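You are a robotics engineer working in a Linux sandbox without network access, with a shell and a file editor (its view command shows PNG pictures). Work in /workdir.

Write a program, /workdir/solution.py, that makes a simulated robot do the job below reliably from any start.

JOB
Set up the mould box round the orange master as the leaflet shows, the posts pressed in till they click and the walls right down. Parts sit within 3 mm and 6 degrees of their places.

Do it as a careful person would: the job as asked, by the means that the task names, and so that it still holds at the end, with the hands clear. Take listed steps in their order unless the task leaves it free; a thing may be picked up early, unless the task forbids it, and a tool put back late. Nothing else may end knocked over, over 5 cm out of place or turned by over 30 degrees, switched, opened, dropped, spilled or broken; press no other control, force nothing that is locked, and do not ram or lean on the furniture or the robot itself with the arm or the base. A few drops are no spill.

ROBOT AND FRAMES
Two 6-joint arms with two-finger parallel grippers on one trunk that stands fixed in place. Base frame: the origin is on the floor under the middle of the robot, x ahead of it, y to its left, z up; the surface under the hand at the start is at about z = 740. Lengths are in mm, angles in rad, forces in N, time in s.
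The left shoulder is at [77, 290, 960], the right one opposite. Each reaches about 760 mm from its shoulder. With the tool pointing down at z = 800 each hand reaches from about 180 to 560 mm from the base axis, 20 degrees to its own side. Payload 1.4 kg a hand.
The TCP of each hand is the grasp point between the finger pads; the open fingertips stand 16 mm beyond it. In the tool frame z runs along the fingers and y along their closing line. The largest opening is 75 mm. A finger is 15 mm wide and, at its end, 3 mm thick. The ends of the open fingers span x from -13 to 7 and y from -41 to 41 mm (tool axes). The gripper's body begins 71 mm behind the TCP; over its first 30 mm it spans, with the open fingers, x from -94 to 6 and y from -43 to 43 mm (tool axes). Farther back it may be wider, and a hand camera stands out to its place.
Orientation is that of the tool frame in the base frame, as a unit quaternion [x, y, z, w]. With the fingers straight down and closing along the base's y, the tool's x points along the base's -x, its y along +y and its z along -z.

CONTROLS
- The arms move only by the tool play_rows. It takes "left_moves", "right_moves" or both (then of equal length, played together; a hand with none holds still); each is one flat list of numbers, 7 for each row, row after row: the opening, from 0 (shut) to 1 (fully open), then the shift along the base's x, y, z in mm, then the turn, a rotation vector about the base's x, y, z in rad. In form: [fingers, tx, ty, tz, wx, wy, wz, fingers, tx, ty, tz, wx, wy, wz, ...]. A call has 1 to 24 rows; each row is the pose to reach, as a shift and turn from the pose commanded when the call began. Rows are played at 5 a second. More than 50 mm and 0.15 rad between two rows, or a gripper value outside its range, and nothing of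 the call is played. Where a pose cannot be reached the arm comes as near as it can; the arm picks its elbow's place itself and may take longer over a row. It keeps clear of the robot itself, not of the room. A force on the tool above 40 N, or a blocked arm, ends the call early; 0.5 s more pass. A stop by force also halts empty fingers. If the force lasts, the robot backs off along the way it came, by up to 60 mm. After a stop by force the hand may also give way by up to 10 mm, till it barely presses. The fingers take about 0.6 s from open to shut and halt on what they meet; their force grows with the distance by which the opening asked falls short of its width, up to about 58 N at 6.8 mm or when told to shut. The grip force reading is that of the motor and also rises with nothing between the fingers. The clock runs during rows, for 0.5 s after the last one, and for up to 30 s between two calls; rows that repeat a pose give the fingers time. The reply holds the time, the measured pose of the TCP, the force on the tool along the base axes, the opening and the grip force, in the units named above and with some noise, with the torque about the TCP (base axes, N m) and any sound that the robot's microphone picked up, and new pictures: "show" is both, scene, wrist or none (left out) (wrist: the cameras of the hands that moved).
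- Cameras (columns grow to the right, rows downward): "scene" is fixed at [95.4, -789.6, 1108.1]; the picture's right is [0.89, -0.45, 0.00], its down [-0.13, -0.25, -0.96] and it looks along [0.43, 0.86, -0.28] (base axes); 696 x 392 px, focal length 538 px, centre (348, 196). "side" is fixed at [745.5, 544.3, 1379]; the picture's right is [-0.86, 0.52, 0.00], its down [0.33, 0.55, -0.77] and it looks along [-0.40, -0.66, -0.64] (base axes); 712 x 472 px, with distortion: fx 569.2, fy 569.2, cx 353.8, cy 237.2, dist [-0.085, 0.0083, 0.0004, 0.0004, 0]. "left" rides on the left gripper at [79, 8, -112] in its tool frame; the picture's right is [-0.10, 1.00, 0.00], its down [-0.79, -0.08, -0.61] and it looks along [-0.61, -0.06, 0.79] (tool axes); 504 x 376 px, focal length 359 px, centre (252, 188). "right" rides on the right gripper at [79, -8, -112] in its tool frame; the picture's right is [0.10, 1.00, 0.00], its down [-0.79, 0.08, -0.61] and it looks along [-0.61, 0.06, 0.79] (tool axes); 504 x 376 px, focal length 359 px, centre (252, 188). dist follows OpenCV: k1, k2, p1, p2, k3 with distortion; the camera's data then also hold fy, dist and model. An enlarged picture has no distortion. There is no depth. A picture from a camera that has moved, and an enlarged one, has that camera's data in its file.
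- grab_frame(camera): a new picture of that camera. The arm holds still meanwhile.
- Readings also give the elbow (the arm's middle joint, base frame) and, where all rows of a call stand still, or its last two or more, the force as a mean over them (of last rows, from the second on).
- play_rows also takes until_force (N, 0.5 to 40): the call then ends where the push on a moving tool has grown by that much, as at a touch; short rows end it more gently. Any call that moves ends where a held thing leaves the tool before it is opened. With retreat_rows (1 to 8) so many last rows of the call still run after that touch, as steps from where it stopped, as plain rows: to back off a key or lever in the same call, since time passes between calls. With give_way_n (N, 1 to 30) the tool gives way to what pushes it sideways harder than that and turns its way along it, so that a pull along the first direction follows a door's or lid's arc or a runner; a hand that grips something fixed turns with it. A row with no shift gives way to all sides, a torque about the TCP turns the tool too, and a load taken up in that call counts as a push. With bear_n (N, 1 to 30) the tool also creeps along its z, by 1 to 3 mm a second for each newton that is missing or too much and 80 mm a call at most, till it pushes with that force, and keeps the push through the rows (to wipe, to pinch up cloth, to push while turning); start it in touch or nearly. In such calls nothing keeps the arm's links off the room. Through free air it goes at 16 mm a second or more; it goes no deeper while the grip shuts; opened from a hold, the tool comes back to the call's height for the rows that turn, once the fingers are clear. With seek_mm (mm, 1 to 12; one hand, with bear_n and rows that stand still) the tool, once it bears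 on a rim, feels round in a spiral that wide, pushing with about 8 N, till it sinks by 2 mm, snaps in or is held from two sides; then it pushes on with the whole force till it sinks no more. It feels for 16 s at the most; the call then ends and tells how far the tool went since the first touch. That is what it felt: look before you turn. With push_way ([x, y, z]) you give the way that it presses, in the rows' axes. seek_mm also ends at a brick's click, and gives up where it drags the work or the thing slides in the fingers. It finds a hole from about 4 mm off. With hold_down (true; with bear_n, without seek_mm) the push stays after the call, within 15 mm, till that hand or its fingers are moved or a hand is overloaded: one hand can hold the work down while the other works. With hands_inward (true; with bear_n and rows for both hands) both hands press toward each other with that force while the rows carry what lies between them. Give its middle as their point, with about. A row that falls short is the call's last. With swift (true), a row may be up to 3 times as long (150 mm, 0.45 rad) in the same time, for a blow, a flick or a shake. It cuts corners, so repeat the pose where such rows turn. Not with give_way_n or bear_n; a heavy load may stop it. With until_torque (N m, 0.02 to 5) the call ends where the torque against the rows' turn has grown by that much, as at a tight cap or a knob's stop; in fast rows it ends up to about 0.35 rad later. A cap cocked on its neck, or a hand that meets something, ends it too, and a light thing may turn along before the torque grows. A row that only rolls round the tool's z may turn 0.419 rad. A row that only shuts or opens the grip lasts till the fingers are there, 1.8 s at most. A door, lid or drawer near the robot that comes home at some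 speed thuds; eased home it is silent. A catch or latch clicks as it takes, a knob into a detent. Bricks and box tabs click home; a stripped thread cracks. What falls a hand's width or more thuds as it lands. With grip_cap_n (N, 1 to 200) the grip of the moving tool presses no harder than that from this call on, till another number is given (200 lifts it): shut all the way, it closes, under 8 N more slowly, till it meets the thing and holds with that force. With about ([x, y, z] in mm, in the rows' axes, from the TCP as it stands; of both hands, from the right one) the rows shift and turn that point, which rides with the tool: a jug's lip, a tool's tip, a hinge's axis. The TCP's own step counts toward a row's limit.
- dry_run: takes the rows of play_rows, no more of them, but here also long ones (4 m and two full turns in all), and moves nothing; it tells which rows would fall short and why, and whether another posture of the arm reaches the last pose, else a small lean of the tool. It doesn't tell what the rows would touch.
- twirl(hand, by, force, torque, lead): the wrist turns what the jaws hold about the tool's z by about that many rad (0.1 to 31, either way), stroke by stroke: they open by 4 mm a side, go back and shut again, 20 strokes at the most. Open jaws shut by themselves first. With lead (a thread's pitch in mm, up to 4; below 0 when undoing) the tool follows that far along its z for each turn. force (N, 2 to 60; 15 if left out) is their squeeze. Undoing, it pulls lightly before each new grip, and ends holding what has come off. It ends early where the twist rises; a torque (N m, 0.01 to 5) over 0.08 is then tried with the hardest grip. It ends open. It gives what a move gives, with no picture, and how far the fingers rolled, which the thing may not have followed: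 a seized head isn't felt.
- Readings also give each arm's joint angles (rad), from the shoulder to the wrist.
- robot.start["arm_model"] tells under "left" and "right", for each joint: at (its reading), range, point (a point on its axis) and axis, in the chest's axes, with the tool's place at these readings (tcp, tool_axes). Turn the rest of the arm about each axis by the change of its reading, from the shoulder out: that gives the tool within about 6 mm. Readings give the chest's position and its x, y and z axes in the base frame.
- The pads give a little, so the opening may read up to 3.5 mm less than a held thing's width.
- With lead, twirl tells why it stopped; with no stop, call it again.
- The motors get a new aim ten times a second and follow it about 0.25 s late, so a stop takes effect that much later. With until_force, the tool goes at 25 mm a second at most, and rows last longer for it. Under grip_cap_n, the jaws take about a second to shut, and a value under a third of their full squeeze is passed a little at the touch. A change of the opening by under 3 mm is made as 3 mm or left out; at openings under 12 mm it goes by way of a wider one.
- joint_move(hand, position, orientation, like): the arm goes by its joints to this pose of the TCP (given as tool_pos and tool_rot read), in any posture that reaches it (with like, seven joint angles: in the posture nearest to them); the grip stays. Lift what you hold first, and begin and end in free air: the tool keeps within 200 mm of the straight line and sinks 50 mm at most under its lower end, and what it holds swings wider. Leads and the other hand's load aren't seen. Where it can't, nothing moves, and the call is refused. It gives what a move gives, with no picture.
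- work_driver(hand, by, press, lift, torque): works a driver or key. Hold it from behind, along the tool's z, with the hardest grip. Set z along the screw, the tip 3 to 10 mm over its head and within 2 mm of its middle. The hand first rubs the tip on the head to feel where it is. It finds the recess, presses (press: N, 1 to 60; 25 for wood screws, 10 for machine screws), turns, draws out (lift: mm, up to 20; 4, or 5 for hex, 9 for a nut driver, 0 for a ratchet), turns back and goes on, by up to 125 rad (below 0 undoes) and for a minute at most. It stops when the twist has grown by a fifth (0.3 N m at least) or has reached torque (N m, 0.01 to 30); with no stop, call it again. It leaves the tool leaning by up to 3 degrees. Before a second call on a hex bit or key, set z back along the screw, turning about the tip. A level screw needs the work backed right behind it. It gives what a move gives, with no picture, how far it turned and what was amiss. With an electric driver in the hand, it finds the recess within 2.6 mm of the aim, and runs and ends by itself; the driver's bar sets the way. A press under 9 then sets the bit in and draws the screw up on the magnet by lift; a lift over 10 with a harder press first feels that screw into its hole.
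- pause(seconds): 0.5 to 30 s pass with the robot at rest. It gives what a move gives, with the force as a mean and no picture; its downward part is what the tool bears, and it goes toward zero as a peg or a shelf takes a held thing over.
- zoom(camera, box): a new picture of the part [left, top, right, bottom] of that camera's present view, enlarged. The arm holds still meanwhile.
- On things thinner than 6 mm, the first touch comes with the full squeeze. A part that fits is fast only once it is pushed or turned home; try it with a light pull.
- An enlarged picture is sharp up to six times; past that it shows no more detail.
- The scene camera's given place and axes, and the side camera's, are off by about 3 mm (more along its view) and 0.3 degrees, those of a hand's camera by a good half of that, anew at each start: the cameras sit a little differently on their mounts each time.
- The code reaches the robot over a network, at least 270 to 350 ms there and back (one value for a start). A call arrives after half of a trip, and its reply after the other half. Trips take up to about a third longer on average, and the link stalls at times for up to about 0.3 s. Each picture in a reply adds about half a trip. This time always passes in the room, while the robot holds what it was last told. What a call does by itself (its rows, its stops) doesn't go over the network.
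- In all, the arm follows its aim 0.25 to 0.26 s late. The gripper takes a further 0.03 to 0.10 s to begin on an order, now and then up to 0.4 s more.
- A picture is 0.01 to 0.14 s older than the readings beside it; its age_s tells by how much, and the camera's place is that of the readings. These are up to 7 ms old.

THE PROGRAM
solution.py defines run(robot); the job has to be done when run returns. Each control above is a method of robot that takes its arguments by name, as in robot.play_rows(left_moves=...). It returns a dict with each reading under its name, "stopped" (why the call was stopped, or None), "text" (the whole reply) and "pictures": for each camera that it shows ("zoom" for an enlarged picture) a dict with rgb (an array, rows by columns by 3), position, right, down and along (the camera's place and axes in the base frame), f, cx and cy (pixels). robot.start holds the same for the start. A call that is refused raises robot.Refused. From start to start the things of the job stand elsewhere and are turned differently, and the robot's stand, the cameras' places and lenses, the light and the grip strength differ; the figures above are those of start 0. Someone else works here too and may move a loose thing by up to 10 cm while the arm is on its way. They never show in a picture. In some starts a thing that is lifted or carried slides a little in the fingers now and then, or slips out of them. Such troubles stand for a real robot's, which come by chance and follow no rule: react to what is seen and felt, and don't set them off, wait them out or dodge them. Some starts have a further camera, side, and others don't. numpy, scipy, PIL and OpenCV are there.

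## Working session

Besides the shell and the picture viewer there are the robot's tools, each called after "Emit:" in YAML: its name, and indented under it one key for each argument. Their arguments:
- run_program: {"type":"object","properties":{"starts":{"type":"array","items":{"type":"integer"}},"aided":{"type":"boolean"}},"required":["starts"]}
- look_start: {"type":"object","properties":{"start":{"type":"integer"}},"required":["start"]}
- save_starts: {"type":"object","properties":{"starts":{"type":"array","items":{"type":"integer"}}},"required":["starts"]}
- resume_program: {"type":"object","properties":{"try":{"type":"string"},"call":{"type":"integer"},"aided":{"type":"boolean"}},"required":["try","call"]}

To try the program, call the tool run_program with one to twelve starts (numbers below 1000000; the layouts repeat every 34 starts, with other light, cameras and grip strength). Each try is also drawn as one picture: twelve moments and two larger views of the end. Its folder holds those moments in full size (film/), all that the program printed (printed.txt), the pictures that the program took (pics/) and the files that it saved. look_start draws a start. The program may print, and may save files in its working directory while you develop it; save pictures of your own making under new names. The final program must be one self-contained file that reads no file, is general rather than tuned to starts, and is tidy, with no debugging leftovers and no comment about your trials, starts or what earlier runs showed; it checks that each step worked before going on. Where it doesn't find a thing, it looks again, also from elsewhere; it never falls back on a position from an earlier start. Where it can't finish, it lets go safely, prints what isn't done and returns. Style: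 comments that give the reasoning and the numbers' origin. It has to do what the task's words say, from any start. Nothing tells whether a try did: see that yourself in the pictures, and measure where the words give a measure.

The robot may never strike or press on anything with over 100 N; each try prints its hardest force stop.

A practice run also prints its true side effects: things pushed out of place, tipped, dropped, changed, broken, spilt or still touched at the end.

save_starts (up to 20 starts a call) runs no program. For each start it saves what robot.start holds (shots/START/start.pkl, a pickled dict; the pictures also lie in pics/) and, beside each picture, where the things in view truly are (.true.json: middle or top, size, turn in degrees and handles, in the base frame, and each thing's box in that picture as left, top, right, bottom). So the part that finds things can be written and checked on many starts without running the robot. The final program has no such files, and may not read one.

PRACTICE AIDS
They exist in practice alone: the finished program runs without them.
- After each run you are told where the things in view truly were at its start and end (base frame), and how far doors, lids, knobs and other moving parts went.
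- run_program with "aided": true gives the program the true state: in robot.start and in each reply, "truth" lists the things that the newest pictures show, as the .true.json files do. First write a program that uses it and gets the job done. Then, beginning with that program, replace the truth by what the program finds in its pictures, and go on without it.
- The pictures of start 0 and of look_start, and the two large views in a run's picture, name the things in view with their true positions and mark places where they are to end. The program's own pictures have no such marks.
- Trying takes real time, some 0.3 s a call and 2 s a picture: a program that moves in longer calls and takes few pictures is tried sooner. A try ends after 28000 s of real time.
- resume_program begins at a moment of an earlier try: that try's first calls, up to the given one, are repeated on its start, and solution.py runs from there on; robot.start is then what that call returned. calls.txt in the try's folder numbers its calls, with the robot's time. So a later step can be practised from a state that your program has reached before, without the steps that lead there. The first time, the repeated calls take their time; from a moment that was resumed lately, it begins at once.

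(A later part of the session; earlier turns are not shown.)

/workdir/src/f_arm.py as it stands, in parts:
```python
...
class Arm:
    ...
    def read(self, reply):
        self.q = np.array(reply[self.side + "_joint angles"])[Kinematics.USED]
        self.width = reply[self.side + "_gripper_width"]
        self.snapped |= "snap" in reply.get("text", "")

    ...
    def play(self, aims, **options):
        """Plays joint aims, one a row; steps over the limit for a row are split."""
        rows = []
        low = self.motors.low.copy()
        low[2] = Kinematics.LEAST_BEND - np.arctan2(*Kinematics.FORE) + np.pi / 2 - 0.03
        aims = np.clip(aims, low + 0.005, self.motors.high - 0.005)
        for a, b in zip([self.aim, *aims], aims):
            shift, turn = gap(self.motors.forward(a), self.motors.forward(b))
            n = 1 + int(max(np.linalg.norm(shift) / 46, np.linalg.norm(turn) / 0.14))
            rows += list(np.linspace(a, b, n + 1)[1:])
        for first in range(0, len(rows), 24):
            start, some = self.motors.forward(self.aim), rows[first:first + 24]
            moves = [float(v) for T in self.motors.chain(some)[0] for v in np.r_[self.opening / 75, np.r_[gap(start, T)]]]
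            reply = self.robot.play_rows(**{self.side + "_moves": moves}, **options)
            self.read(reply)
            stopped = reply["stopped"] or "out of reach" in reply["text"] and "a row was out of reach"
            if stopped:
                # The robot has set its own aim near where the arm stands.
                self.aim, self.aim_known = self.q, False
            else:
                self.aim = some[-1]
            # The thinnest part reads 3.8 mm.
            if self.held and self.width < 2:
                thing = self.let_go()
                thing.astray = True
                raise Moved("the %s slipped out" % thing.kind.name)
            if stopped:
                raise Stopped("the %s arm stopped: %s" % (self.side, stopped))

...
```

```bash
cd /workdir; cat src/d_find.py; for r in runs/019_* runs/020_*; do s=$(grep -hE "slipped out|DROP|drop" $r/printed.txt | sed 's/TROUBLE Moved the //; s/ slipped out//' | tr '\n' ';' | cut -c1-80); e=$(grep -hE "set up|Not built|Stopped:|WATCH" $r/printed.txt | tr '\n' ' ' | cut -c1-100); echo "${r#runs/} | $s | $e"; done
```

```text
# ---------------------------------------------------------------- finding things

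# Least and greatest tints (see View.tints) of each colour, as measured under varied light.
COLOURS = {"metal": ((-0.25, 0.07, -0.35), (0.02, 0.40, 0.7)),
           "white": ((-0.20, 0.09, -0.45), (-0.02, 0.35, 0.6)),
           "dark": ((-0.25, 0.15, -1.1), (-0.05, 0.42, -0.25)),
           "blue": ((-1.0, 0.42, -1.5), (-0.24, 1.2, 0.2)),
           "yellow": ((-0.1, -2.0, -1.0), (0.2, -0.42, 0.3)),
           "orange": ((0.33, -0.8, -1.4), (0.85, -0.06, -0.15)),
           "red": ((0.50, 0.0, -2.0), (2.0, 0.5, -0.4)),
           "brown": ((0.03, -0.25, -0.8), (0.2, -0.02, -0.08))}


def colour_map(view, colour):
    """How well (0 to 1) each pixel has the colour."""
    if colour not in view.maps:
        low, high = np.array(COLOURS[colour], np.float32)
        off = np.maximum(np.maximum(low - view.tints(), view.tints() - high), 0) / np.float32([0.05, 0.05, 0.15])
        view.maps[colour] = np.exp(-0.5 * (off ** 2).sum(2)) * view.clear()
    return view.maps[colour]


def pixels_at(view, points, spots):
    """Columns and rows of points (n, 3) or (m, n, 3), turned about z and shifted by each of the spots (m, 3: x, y, yaw)."""
    c, s = np.cos(spots[:, 2:]), np.sin(spots[:, 2:])
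    x, y, z = np.moveaxis(points, -1, 0)
    x, y = c * x - s * y + spots[:, :1], s * x + c * y + spots[:, 1:2]
    u, v, w = (a * x + b * y + (c * z + d) for a, b, c, d in inv(view.pose)[:3].tolist())
    w = float(view.f) / np.maximum(w, 1)
    return u * w + float(view.centre[0]), v * w + float(view.centre[1])


def lookup(image, u, v):
    return cv2.remap(image, u.astype(np.float32), v.astype(np.float32), cv2.INTER_NEAREST)


def coloured(view, kind, points, spots):
    """At each spot the share of the points in sight that have the kind's colour; less if many are out of sight."""
    u, v = pixels_at(view, points.astype(np.float32), spots)
    return lookup(colour_map(view, kind.colour), u, v).sum(1) / np.maximum(lookup(view.clear(), u, v).sum(1), 0.6 * len(points))


def colour_share(view, colour, size):
    """The share of the pixels round each, in a square of this size, that have the colour."""
    if (colour, size) not in view.maps:
        view.maps[colour, size] = cv2.blur(colour_map(view, colour), (size, size)) / (cv2.blur(view.clear(), (size, size)) + 0.01)
    return view.maps[colour, size]


@lru_cache(None)
def templates(kind, sunk):
    """A thing's edge points above `sunk` and their directions, as seen from every 15 degrees round its z and every 12 off it."""
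    found = np.zeros((24, 15, 2, 72, 3), np.float32)
    for i, j in np.ndindex(*found.shape[:2]):
        eye = kind.middle + rot_z(i * 15 * DEG) @ rot([0, (j + 0.3) * 12 * DEG, 0]) @ (280 * UP)
        points, tangents, weights = kind.shape.edges(eye)
        keep = ~kind.shape.hides(eye, points, -0.12) & (np.abs((unit(points - eye) * tangents).sum(1)) < 0.95)
        share = np.cumsum(weights * keep * (points[:, 2] > sunk))
        some = np.searchsorted(share, (np.arange(72) + 0.5) / 72 * share[-1])
        found[i, j] = points[some], tangents[some]
    return found


def edge_scores(view, kind, rest, spots, blur):
    """For each spot how well the picture has edges where, and as, the thing would show them."""
    # What stands in a holder shows only above it.
    in_holder = any(rest is T for T in kind.rests) and rest[2, 3] > TABLE + 1.5 and rest[2, 2] > 0.9
    table = templates(kind, TABLE + HOLDER_TOP - rest[2, 3] if in_holder else -np.inf) @ rest[:3, :3].T.astype(np.float32)
    table[:, :, 0] += rest[:3, 3]
    level = (view.pose[0, 3] - spots[:, 0] + 1j * (view.pose[1, 3] - spots[:, 1])) * np.exp(-1j * spots[:, 2])
    x, y, z = (np.c_[level.real, level.imag, np.full(len(spots), view.pose[2, 3] - apply(rest, kind.middle)[2])] @ rest[:3, :3]).T
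    round_about, slant = np.round(np.arctan2(y, x) / (15 * DEG)) % 24, np.minimum(np.arctan2(np.hypot(x, y), z) // (12 * DEG), 14)
    points, tangents = np.moveaxis(table[round_about.astype(int), slant.astype(int)], 1, 0)
    (u, v), (u1, v1) = pixels_at(view, points, spots), pixels_at(view, points + tangents, spots)
    layer = np.round(np.arctan2(u - u1, v1 - v) / (np.pi / 8)) % 8
    seen = lookup(view.clear(), u, v)
    found = lookup(view.edge_map(blur).reshape(-1, view.size[0]), u, v + layer * int(view.size[1]))
    return (found * seen).sum(1) / np.maximum(seen.sum(1), 0.8 * seen.shape[1])


def matches(view, kind, rests, centre, radius, slack, most):
    """For each way to rest, the likeliest poses of things of a kind within `radius` of `centre`: (score, pose), best first.

    Spots are tried every `slack` mm, which is also how far an edge may lie from where it is expected.
    """
    steps = np.arange(-radius, radius + 1, slack)
    grid = np.stack(np.meshgrid(steps, steps), -1).reshape(-1, 2)
    grid = grid[np.hypot(*grid.T) <= radius] + centre[:2]
    scale, found = view.f / (view.pose[2, 3] - TABLE), []
    for T in rests:
        skin, upright = kind.skin(T), abs(T[2, 2]) > 0.999
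        size = np.hypot(*apply(T, kind.corners)[:, :2].T).max()
        period = 2 * np.pi / (len(kind.turns) if upright else 1)
        yaws = [0.0] if kind.round and upright else np.linspace(0, period, int(period * size / (1.3 * slack)) + 1, endpoint=False)
        # Colour sifts the spots cheaply: first at the thing's middle, then all over it.
        # A patch of the colour that is far larger than the thing, such as a leaflet, is left out.
        pixels = view.project(np.c_[grid, np.full(len(grid), skin[:, 2].mean())])
        near, far = (sample(colour_share(view, kind.colour, 1 + int(mm * scale)), pixels) for mm in (14, 3.5 * size))
        spots = grid[view.inside(pixels) & (near > 0.25) & (far < 0.7)]
        spots = np.c_[np.repeat(spots, len(yaws), 0), np.tile(yaws, len(spots))].astype(np.float32)
        for first in range(0, len(spots), 10000):
            some = spots[first:first + 10000]
            colour = coloured(view, kind, skin, some)
            some, colour = some[colour > 0.5], colour[colour > 0.5]
            if len(some):
                scores = edge_scores(view, kind, T, some, int(np.clip(round(0.7 * slack * scale), 1, 8))) * np.sqrt(colour)
                found += [(scores[i], pose(rot_z(some[i, 2]), [*some[i, :2], 0]) @ T) for i in apart(some[:, :2], scores, most)]
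    return sorted(found, key=lambda entry: -entry[0])


def search(view, kind, centre, radius, slack, most=6, rests=None):
    """The best match at each of the likeliest places."""
    found = matches(view, kind, rests or kind.rests, centre, radius, slack, most)
    middles = np.array([apply(T, kind.middle)[:2] for _, T in found]).reshape(-1, 2)
    return [found[i] for i in apart(middles, np.array([score for score, _ in found]), most)]


def apart(places, scores, most):
    """Indices of the best scores, each at least 16 mm from a better one; no two parts' middles can be nearer."""
    chosen, scores = [], scores.copy()
    while len(chosen) < most and len(scores) and scores.max() > 0:
        chosen.append(scores.argmax())
        scores[np.hypot(*(places - places[chosen[-1]]).T) < 16] = 0
    return chosen


def end_for_end(kind, T):
    """Half turns about the middle, after which a part may still look much the same."""
    middles = [kind.middle, 28 * UP] if kind is POST else [kind.middle]       # a post's slotted part has its own
    return [T @ pose(None, middle) @ pose(rot(np.pi * axis)) @ pose(None, -middle) for middle in middles for axis in np.eye(3)[:2]]


def triangulate(seen, kind, T, reach):
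    """The pose near T that suits pictures from several sides, and how well they bear it out.

    The cameras' places are up to 4 mm off, so the shape finds its own place in each picture and only its turn is shared.
    """
    starts = [(sweep(view, kind.shape, [T], lattice(4, 4, 0) @ view.pose[:3, :3].T, covers, 1) or [T])[0] for view, covers in seen]
    sights = [(view, kind.shape, starts[i], covers, [0, i + 1]) for i, (view, covers) in enumerate(seen)]
    middle = apply(T, kind.middle)
    (change, *own), supports = fit_together(sights, [doubt(middle, (6, 6, 6, 7, 7, 7))] + [doubt(middle, (2, 2, 2, 0.2, 0.2, 0.2))] * len(seen), reach)
    poses = [shift @ change @ start for shift, start in zip(own, starts)]
    middles = np.array([apply(U, kind.middle) for U in poses])
    rays = unit(middles - [view.pose[:3, 3] for view, _ in seen])
    across = np.eye(3) - 0.98 * rays[:, :, None] * rays[:, None]
    middle = np.linalg.solve(across.sum(0), np.einsum("nij,nj->i", across, middles))
    T = shifted(change @ T, middle - apply(change @ T, kind.middle))
    miss = np.linalg.norm(np.einsum("nij,nj->ni", across, middles - middle), axis=1).max()
    sunk = TABLE - apply(T, kind.corners)[:, 2].min()
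    shares = np.array([shown(view, kind.shape, U, covers) for (view, covers), U in zip(seen, poses)])
    colours = np.array([coloured(view, kind, kind.skin(U), np.zeros((1, 3), np.float32))[0] for (view, _), U in zip(seen, poses)])
    merit = shares @ (supports * np.sqrt(colours)) / max(shares.sum(), 0.4 * len(seen))
    return T, merit - 0.03 * (max(miss - 2.5, 0) + max(sunk - 5, 0))


def locate(seen, kind, centre):
    """The pose of a part that lies anyhow near a point, from pictures of several sides, and how well they bear it out.

    Each picture's best matches are slid along their line of sight till they suit another picture.
    """
    def best(count):
        return [T for T, _ in sorted(found, key=lambda entry: -entry[1])[:count]]

    found = []
    for view, _ in seen:
        other, covers = max(seen, key=lambda entry: np.linalg.norm(entry[0].pose[:3, 3] - view.pose[:3, 3]))
        for _, T in matches(view, kind, kind.falls(), centre, 45, 4.0, 1)[:12]:
            ray = unit(apply(T, kind.middle) - view.pose[:3, 3])
            found += [triangulate(seen, kind, U, 6) for U in sweep(other, kind.shape, [T], np.arange(-40, 41, 2.0)[:, None] * ray, covers, 1)]
    found += [triangulate(seen, kind, U, 4) for T in best(4) for U in [T, *end_for_end(kind, T)]]
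    found += [triangulate(seen, kind, T, 2.5) for T in best(3)]
    return max(found, key=lambda entry: entry[1], default=(None, 0))
019_start50 | master 471;white wall 529;bridge 737; | The mould box is set up. 
019_start64 | blue wall 549; | Stopped: the blue wall isn't under the hand. Not built in: 2 x blue wall, 1 x bridge, 1 x funnel. 
019_start66 | master 330;blue wall 466;funnel 751; | The mould box is set up. 
019_start67 | master 456;white wall 514;bridge 698; | The mould box is set up. 
019_start70 | master 388;blue wall 518;funnel 650; | The mould box is set up. 
019_start72 | master 399;blue wall 537;funnel 630; | The mould box is set up. 
019_start75 | white wall 498;bridge 663; | The mould box is set up. 
019_start77 | post 343;master 419;white wall 482;funnel 919;Stopped: the funnel.; | Stopped: the funnel slipped out. Not built in: 1 x funnel. 
019_start81 | post 211;blue wall 625; | Stopped: no way was found to move a blue wall. Not built in: 1 x blue wall, 1 x bridge, 1 x funnel. 
019_start84 | blue wall 590;funnel 850; | The mould box is set up. 
019_start87 | blue wall 512;bridge 902; | The mould box is set up. 
019_start89 | master 453;white wall 512; | Stopped: no way was found to move a white wall. Not built in: 1 x white wall, 2 x blue wall, 1 x bri
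020_start64 | white wall 457;blue wall 583;funnel 755; | The mould box is set up. 
020_start66 | white wall 357;blue wall 460;funnel 629; | Stopped: no way was found to move a funnel. Not built in: 1 x funnel. 
020_start68 | white wall 430;blue wall 524;funnel 649; | The mould box is set up. 
020_start71 | white wall 446;blue wall 514;funnel 670; | The mould box is set up. 
020_start73 | white wall 412;blue wall 516;funnel 670; | The mould box is set up. 
020_start77 | funnel 664; | The mould box is set up. 
020_start78 | white wall 455;funnel 907; | The mould box is set up. 
020_start79 | blue wall 541;funnel 671; | The mould box is set up. 
020_start81 | white wall 496; | Stopped: the white wall isn't where it was. Not built in: 2 x white wall, 2 x blue wall, 1 x bridge,
020_start85 | funnel 1134; | Stopped: no way was found to move a funnel. Not built in: 1 x funnel. 
020_start87 | white wall 384;blue wall 502;funnel 653; | The mould box is set up. 
020_start89 | white wall 502;blue wall 640; | Stopped: no way was found to move a blue wall. Not built in: 1 x blue wall, 1 x bridge, 1 x funnel. 
```

```bash
cd /workdir; export OMP_NUM_THREADS=1 OPENBLAS_NUM_THREADS=1; cat t25.py | head -30; for r in runs/01[5-8]_* runs/02[12]_*; do s=$(grep -h "TROUBLE" $r/printed.txt | cut -c9-60 | head -3| tr '\n' ';'); e=$(grep -hE "set up|Not built|Stopped:" $r/printed.txt | tr '\n' ' ' | cut -c1-60); case $r in *018*|*021*) echo "${r#runs/} | $s | $e";; esac; done
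```

```text
import pickle,glob,os,sys,numpy as np
from nl import g
for d in sorted(glob.glob(sys.argv[1])):
    if not os.path.exists(d+'/log.pkl'): continue
    D=pickle.load(open(d+'/log.pkl','rb')); k=0; ev=[]
    for n in D['notes']:
        if n[1]=='move': cur=n[2]; tilt=np.degrees(np.arccos(-n[5][2,2]))
        if n[1]=='gripped': k+=1; i0=n[0]
        if n[1]=='held':
            e=g(n[5],n[6])
            if np.linalg.norm(e[:3])>6 or np.linalg.norm(e[3:])>6: ev.append('#%d %s t%.0f +%d slide %s %.0fdeg'%(k,cur,tilt,n[0]-i0,e[:3].round(0),np.linalg.norm(e[3:])))
        if n[1]=='trouble' and ('held thing' in n[2] or 'slipped' in n[2]): ev.append('#%d %s t%.0f +%d OUT'%(k,cur,tilt,n[0]-i0))
        elif n[1]=='trouble' and ("isn't" in n[2] or 'otherwise' in n[2]): ev.append('#%d %s'%(k,n[2]))
    print(d[5:],k,' | '.join(ev))
018_start64 | Trouble the post isn't under the hand 218;Moved the post isn't where it was 228; | The mould box is set up. 
018_start66 | Trouble the blue wall lies otherwise than it did 442;Moved the blue wall lies otherwise than it did 448; | The mould box is set up. 
018_start67 | Trouble the post wasn't gripped 401;Moved the post wasn't gripped 418;Trouble the post wasn't gripped 690; | The mould box is set up. 
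018_start70 |  | The mould box is set up. 
018_start81 | Trouble the master isn't under the hand 443;Moved the master isn't where it was 452;Trouble the blue wall can't be set there as it is he; | The mould box is set up. 
018_start82 |  | The mould box is set up. 
018_start84 | Trouble the blue wall wasn't gripped 709;Trouble the blue wall isn't under the hand 735;Trouble the blue wall isn't under the hand 746; | Stopped: the blue wall isn't under the hand. Not built in: 1
018_start92 |  | The mould box is set up. 
018_start94 | Trouble the post isn't under the hand 297;Moved the post isn't where it was 309; | The mould box is set up. 
018_start96 |  | The mould box is set up. 
021_start114 |  | The mould box is set up. 
021_start116 |  | The mould box is set up. 
021_start118 |  | The mould box is set up. 
021_start119 |  | The mould box is set up. 
021_start123 | Trouble the post isn't under the hand 353;Moved the post isn't where it was 363; | The mould box is set up. 
021_start129 | Trouble the post isn't under the hand 341;Moved the post isn't where it was 350;Moved the master slipped out 437; | The mould box is set up. 
021_start131 | Moved the post slipped out 418; | The mould box is set up. 
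021_start132 |  | The mould box is set up. 
021_start134 | Trouble the bridge isn't under the hand 510;Moved the bridge isn't where it was 519; | The mould box is set up. 
021_start135 |  | The mould box is set up. 
```

```bash
cd /workdir; cat > final.sh <<'E'
#!/bin/sh
# final.sh: the delivered file, without the development lines
cd /workdir && cat src/[a-z]_*.py | grep -v '#DEV$' > ${1:-solution.py} && python3 -m py_compile ${1:-solution.py}
E
chmod +x final.sh; ./final.sh /tmp/final.py; wc /tmp/final.py; for n in 120 130 140 150; do echo $n $(awk -v n=$n 'length>n' /tmp/final.py | wc -l); done; python3 -m pyflakes /tmp/final.py 2>&1 | head; python3 -m black --version; python3 - <<'E'
import ast,collections,re
src=open('/tmp/final.py').read(); t=ast.parse(src)
names=collections.Counter(re.findall(r'[A-Za-z_]\w*',src))
for n in ast.walk(t):
    if isinstance(n,(ast.FunctionDef,ast.ClassDef)) and names[n.name]<2: print('unused def',n.name)
    if isinstance(n,ast.FunctionDef):
        used=collections.Counter(x.id for x in ast.walk(n) if isinstance(x,ast.Name) and isinstance(x.ctx,ast.Load))
        for x in ast.walk(n):
            if isinstance(x,ast.Name) and isinstance(x.ctx,ast.Store) and not used[x.id] and x.id!='_': print('unused var',n.name,x.id)
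        for a in n.args.args:
            if not used[a.arg] and a.arg!='self': print('unused arg',n.name,a.arg)
    if isinstance(n,ast.Attribute) and isinstance(n.ctx,ast.Store) and names[n.attr]<2: print('unused attr',n.attr)
for n in t.body:
    if isinstance(n,(ast.Import,ast.ImportFrom)):
        for a in n.names:
            if names[a.asname or a.name]<2: print('unused import',a.name)
E
```

```text
  2455  17286 133213 /tmp/final.py
120 129
130 53
140 21
150 8
python3.13: No module named pyflakes
unused def on_level
python3.13: No module named black
```

```bash
cd /workdir; cp /tmp/final.py /tmp/final_before.py; for f in src/[a-z]_*.py; do grep -v '#DEV$' $f | awk -v f=$(basename $f) 'length>130 {print substr(f,1,1) ": " $0}'; done
```

```text
b:             layers = [(strength * np.exp(-0.5 * (wrap(angle - k * np.pi / 8, np.pi) / 0.28) ** 2)).astype(np.float32) for k in range(8)]
b:     scales = np.array([view.f / np.linalg.norm(apply(T, shape.points.mean(0)) - view.pose[:3, 3]) for view, shape, T, _, _ in sights])
b:                 rows = np.hstack([twist_rows(view, local, normals, pivot + twists[k, :3]) * (k in indices) for k, (pivot, _) in enumerate(doubts)])
b:                 terms[i] = rows, weights, edge_candidates(view, pixels, normals, spans[i], max(0.7, round(min(spans[i] / 6, 3) * 2) / 2))
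b:     return max((fit(seen, shape, start, spread, r, axes) for start, r in [(T, reach), (T, reach / 2), *product(others, [2.5])]), key=merit)
c:     return grips + [(hold([x, 0, z], tilt), 5, 6) for x in (9 - half, -20, 20, half - 9) for z in (9, 43) for tilt in range(-165, 181, 15)
c:     grips += [grip for x in (-45, -22, 22, 45) for grip in all_round(LEVEL, [x, 0, 13.5], 26, 2.5, (-60, -30, 120, 150, 165, 180, -165, -150, -120))]
c:     return grips + [grip for R in (ENDWAYS, ENDWAYS.T) for x in (-30, 30) for grip in all_round(R, [x, 0, 13.5], 9, 3, range(-45, 46, 15))]
c:     return cup_grips(48, (29, 34)) + all_round(LEVEL, [0, 0, 39], 48, 4) + all_round(LEVEL, [0, 0, 6], 11.5, 5, (90, 120, 150, 180, -150, -120, -90))
d:     return [T @ pose(None, middle) @ pose(rot(np.pi * axis)) @ pose(None, -middle) for middle in middles for axis in np.eye(3)[:2]]
d:     starts = [(sweep(view, kind.shape, [T], lattice(4, 4, 0) @ view.pose[:3, :3].T, covers, 1) or [T])[0] for view, covers in seen]
d:     (change, *own), supports = fit_together(sights, [doubt(middle, (6, 6, 6, 7, 7, 7))] + [doubt(middle, (2, 2, 2, 0.2, 0.2, 0.2))] * len(seen), reach)
d:             found += [triangulate(seen, kind, U, 6) for U in sweep(other, kind.shape, [T], np.arange(-40, 41, 2.0)[:, None] * ray, covers, 1)]
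e:         cost = np.where(room > -1, extra + 4 / np.maximum(room, 1) + 8 * np.maximum(1 - room, 0) + 0.12 / np.clip(margin[able], 0.03, 0.5), np.inf)
e:         costs += 2.5 * ((np.linalg.norm(tools[:, :3, 3] - T[:3, 3], axis=1) < 30) & ((tools[:, :3, :3] * T[:3, :3]).sum((1, 2)) > 2.95))
e:         self.cost, self.arm, self.thing, self.tool, self.opening, self.goal, self.place = cost, arm, thing, tool, opening, goal, place
e:         if swung[:, 0].max() > arm.far + 15 or any(thing.kind.bulk.distance(apply(inv(thing.T), swung)).min() < 4 for thing in things):
e:     return grip_costs(arm, kind, poses, things, rise, np.isin(np.arange(len(wanted)), kind.settled[wanted]), sight)[0][:, kind.settled]
e:         onward = np.min([(pick_costs(arm, kind, poses, things, np.isfinite(end))[0] + end).min(1) for arm, end in zip(arms, ends)], 0)
e:             k, total = handy(arm, other, kind, kind.settled[order], costs[order], end_costs(other, kind, others, plate, places) + kind.costs)
e:         if all((hand.distance(apply(U, points)) - keep_off).min() > 3 for U in (T, backed(T, 25), backed(T, 50), shifted(T, 25 * UP), shifted(T, 50 * UP))):
e:         if (i not in offered and spacing(giver, given, taker, taken) > -25 and spacing(giver, given, taker, np.linspace(coming, taker.berth, 8)) > 0
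e:     back, ends = (end_costs(arm, kind, [other for other in things if other is not thing], plate, places) for arm in (giver, taker))
e:         offer = interim[handy(taker, giver, kind, [i for _, _, i, _, _ in interim], [cost for cost, *_ in interim], back + kind.costs)[0]]
f:         """How high the hand and what it holds are at their lowest: over the table, the robot's platform or the leaflet's slope."""
g: FIRST_LOOKS = [(x, y) for y, xs in ((130, (330, 490, 650)), (350, (650, 490, 330)), (-50, (330, 490, 650)), (-250, (650, 490, 330))) for x in xs]
g:     """Pictures put things up to 4 mm too low: the pose raised till it is free of the table and the slabs, if so little does it."""
g:         if points[:, 2].min() > TABLE - 0.3 and all(slab.kind.bulk.distance(apply(inv(slab.T), points)).min() > 1 for slab in slabs):
g:         hands = [(hand_shape(round(arm.width + 1)), arm.tool, 3.0) for arm in self.arms if np.linalg.norm((arm.tool @ arm.mount - view.pose)[:3, 3]) > 50]
g:             T, support = best_fit([(view, covers)], shape, last, sweep(view, shape, turned, lattice(reach + 4, reach + 4, 4), covers), spread, reach)
g:                     return self.set_plate(like_turn(PLATE, pose(rot_z(np.arctan2(T[1, 0], T[0, 0])), [*T[:2, 3], TABLE]), self.plate.T))
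g:                                       thing.kind.shape.distance(apply(inv(thing.T), middle[None]))[0] < 0 for thing in self.others(*but))
g:                 self.wood |= view.inside(pixels) & (sample(view.clear(), pixels) > 0.5) & (np.abs(sample(view.tints(), pixels)) < [0.08, 0.15, 0.6]).all(1)
g:                     weakest = min((thing for thing in self.things if thing.kind is kind), key=lambda thing: thing.merit, default=None)
g:         strangers = np.array([[*thing.middle[:2], TABLE + 10] for thing in self.things if thing.kind is not (POST if kind is POST_HOLDER else FUNNEL)])
g:         likeliest = [candidates[i][1] for i in apart(np.array([T[:2, 3] for _, T in candidates]), np.array([merit for merit, _ in candidates]), 4)]
g:         self.things = [self.plate, *[thing for thing in before if thing.place is not None or thing.astray or thing is self.working.held]]
g:             last = next((thing.middle for thing in before if thing.kind is kind and not self.taken(kind, thing.T)), self.plate.middle)[:2]
g:             view.covers += [(thing.kind.shape, thing.T, 1.0) for thing in self.things if thing.kind is kind and thing is not self.working.held]
g:                         T, merit = locate([(screened(view), self.covers(view)) for view in self.look_round([arm], middle)], kind, middle)
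g:         return bool(strays) and all([self.seek(thing.kind, thing.middle[:2] + [(0, 0), (70, 50), (-70, 50), (0, -90)]) for thing in strays])
h:         """The likeliest poses of a held part that has slid along the pads and turned between them; a camera may be off by `aside`."""
h:             if loose and (len(seen) > 1 or kind not in (WHITE, BLUE, BRIDGE)) and (support < 0.55 or farthest(kind, arm.part, T) > 2.5):
h:             views.append(self.watcher.zoom(np.vstack([apply(self.plate.T, PLATE.corners), apply(arm.part if arm.held else thing.T, thing.kind.corners)])))
h:         sights += [(view, shape, self.plate.T, self.covers(view, self.plate, *[other for other in self.built() if other is not thing]), [0, 2][:i + 1])
h:         (plate, part, _), supports = fit_together(sights, [doubt(self.plate.middle, (3, 3, 2, 0.4, 0.4, 1)), doubt(apply(T, thing.kind.middle), *spread),
h:                                                            doubt(self.plate.middle, (3, 3, 3, 0.3, 0.3, 0.3))], 2.5 if arm.held else 4)
h:             T, support = best_fit(seen, kind.shape, thing.T, self.slides(giver, seen, 8), (3, 2, 3, 2, 3, 2), 6, giver.tool[:3, :3])
h:         arm.follow(arm.line(arm.tool, self.tool_at(arm, place, height)), 6, arm.leaning(apply(arm.part, arm.held.kind.tip), force))
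h:             T, tools = shifted(self.plate.T @ place, kind.entry * UP), np.array([self.tool_at(arm, place, height) for height in (kind.entry, 0)])
h:         thing.place, thing.astray, thing.home = shifted(place, max(self.offset(arm, place)[2], 0) * UP * (not clicked)), False, clicked
h:         self.travel(arm, arm.true.forward(arm.lifted(arm.solve(self.tool_at(arm, place @ turn, kind.entry + HOVER + 10))[0], self.height() - 10)))
h:             if self.enter(arm, place @ turn, aside) and (kind is POST and abs(arm.in_hand[2, 2]) < 0.78 or self.seat(arm, place @ turn)):
```

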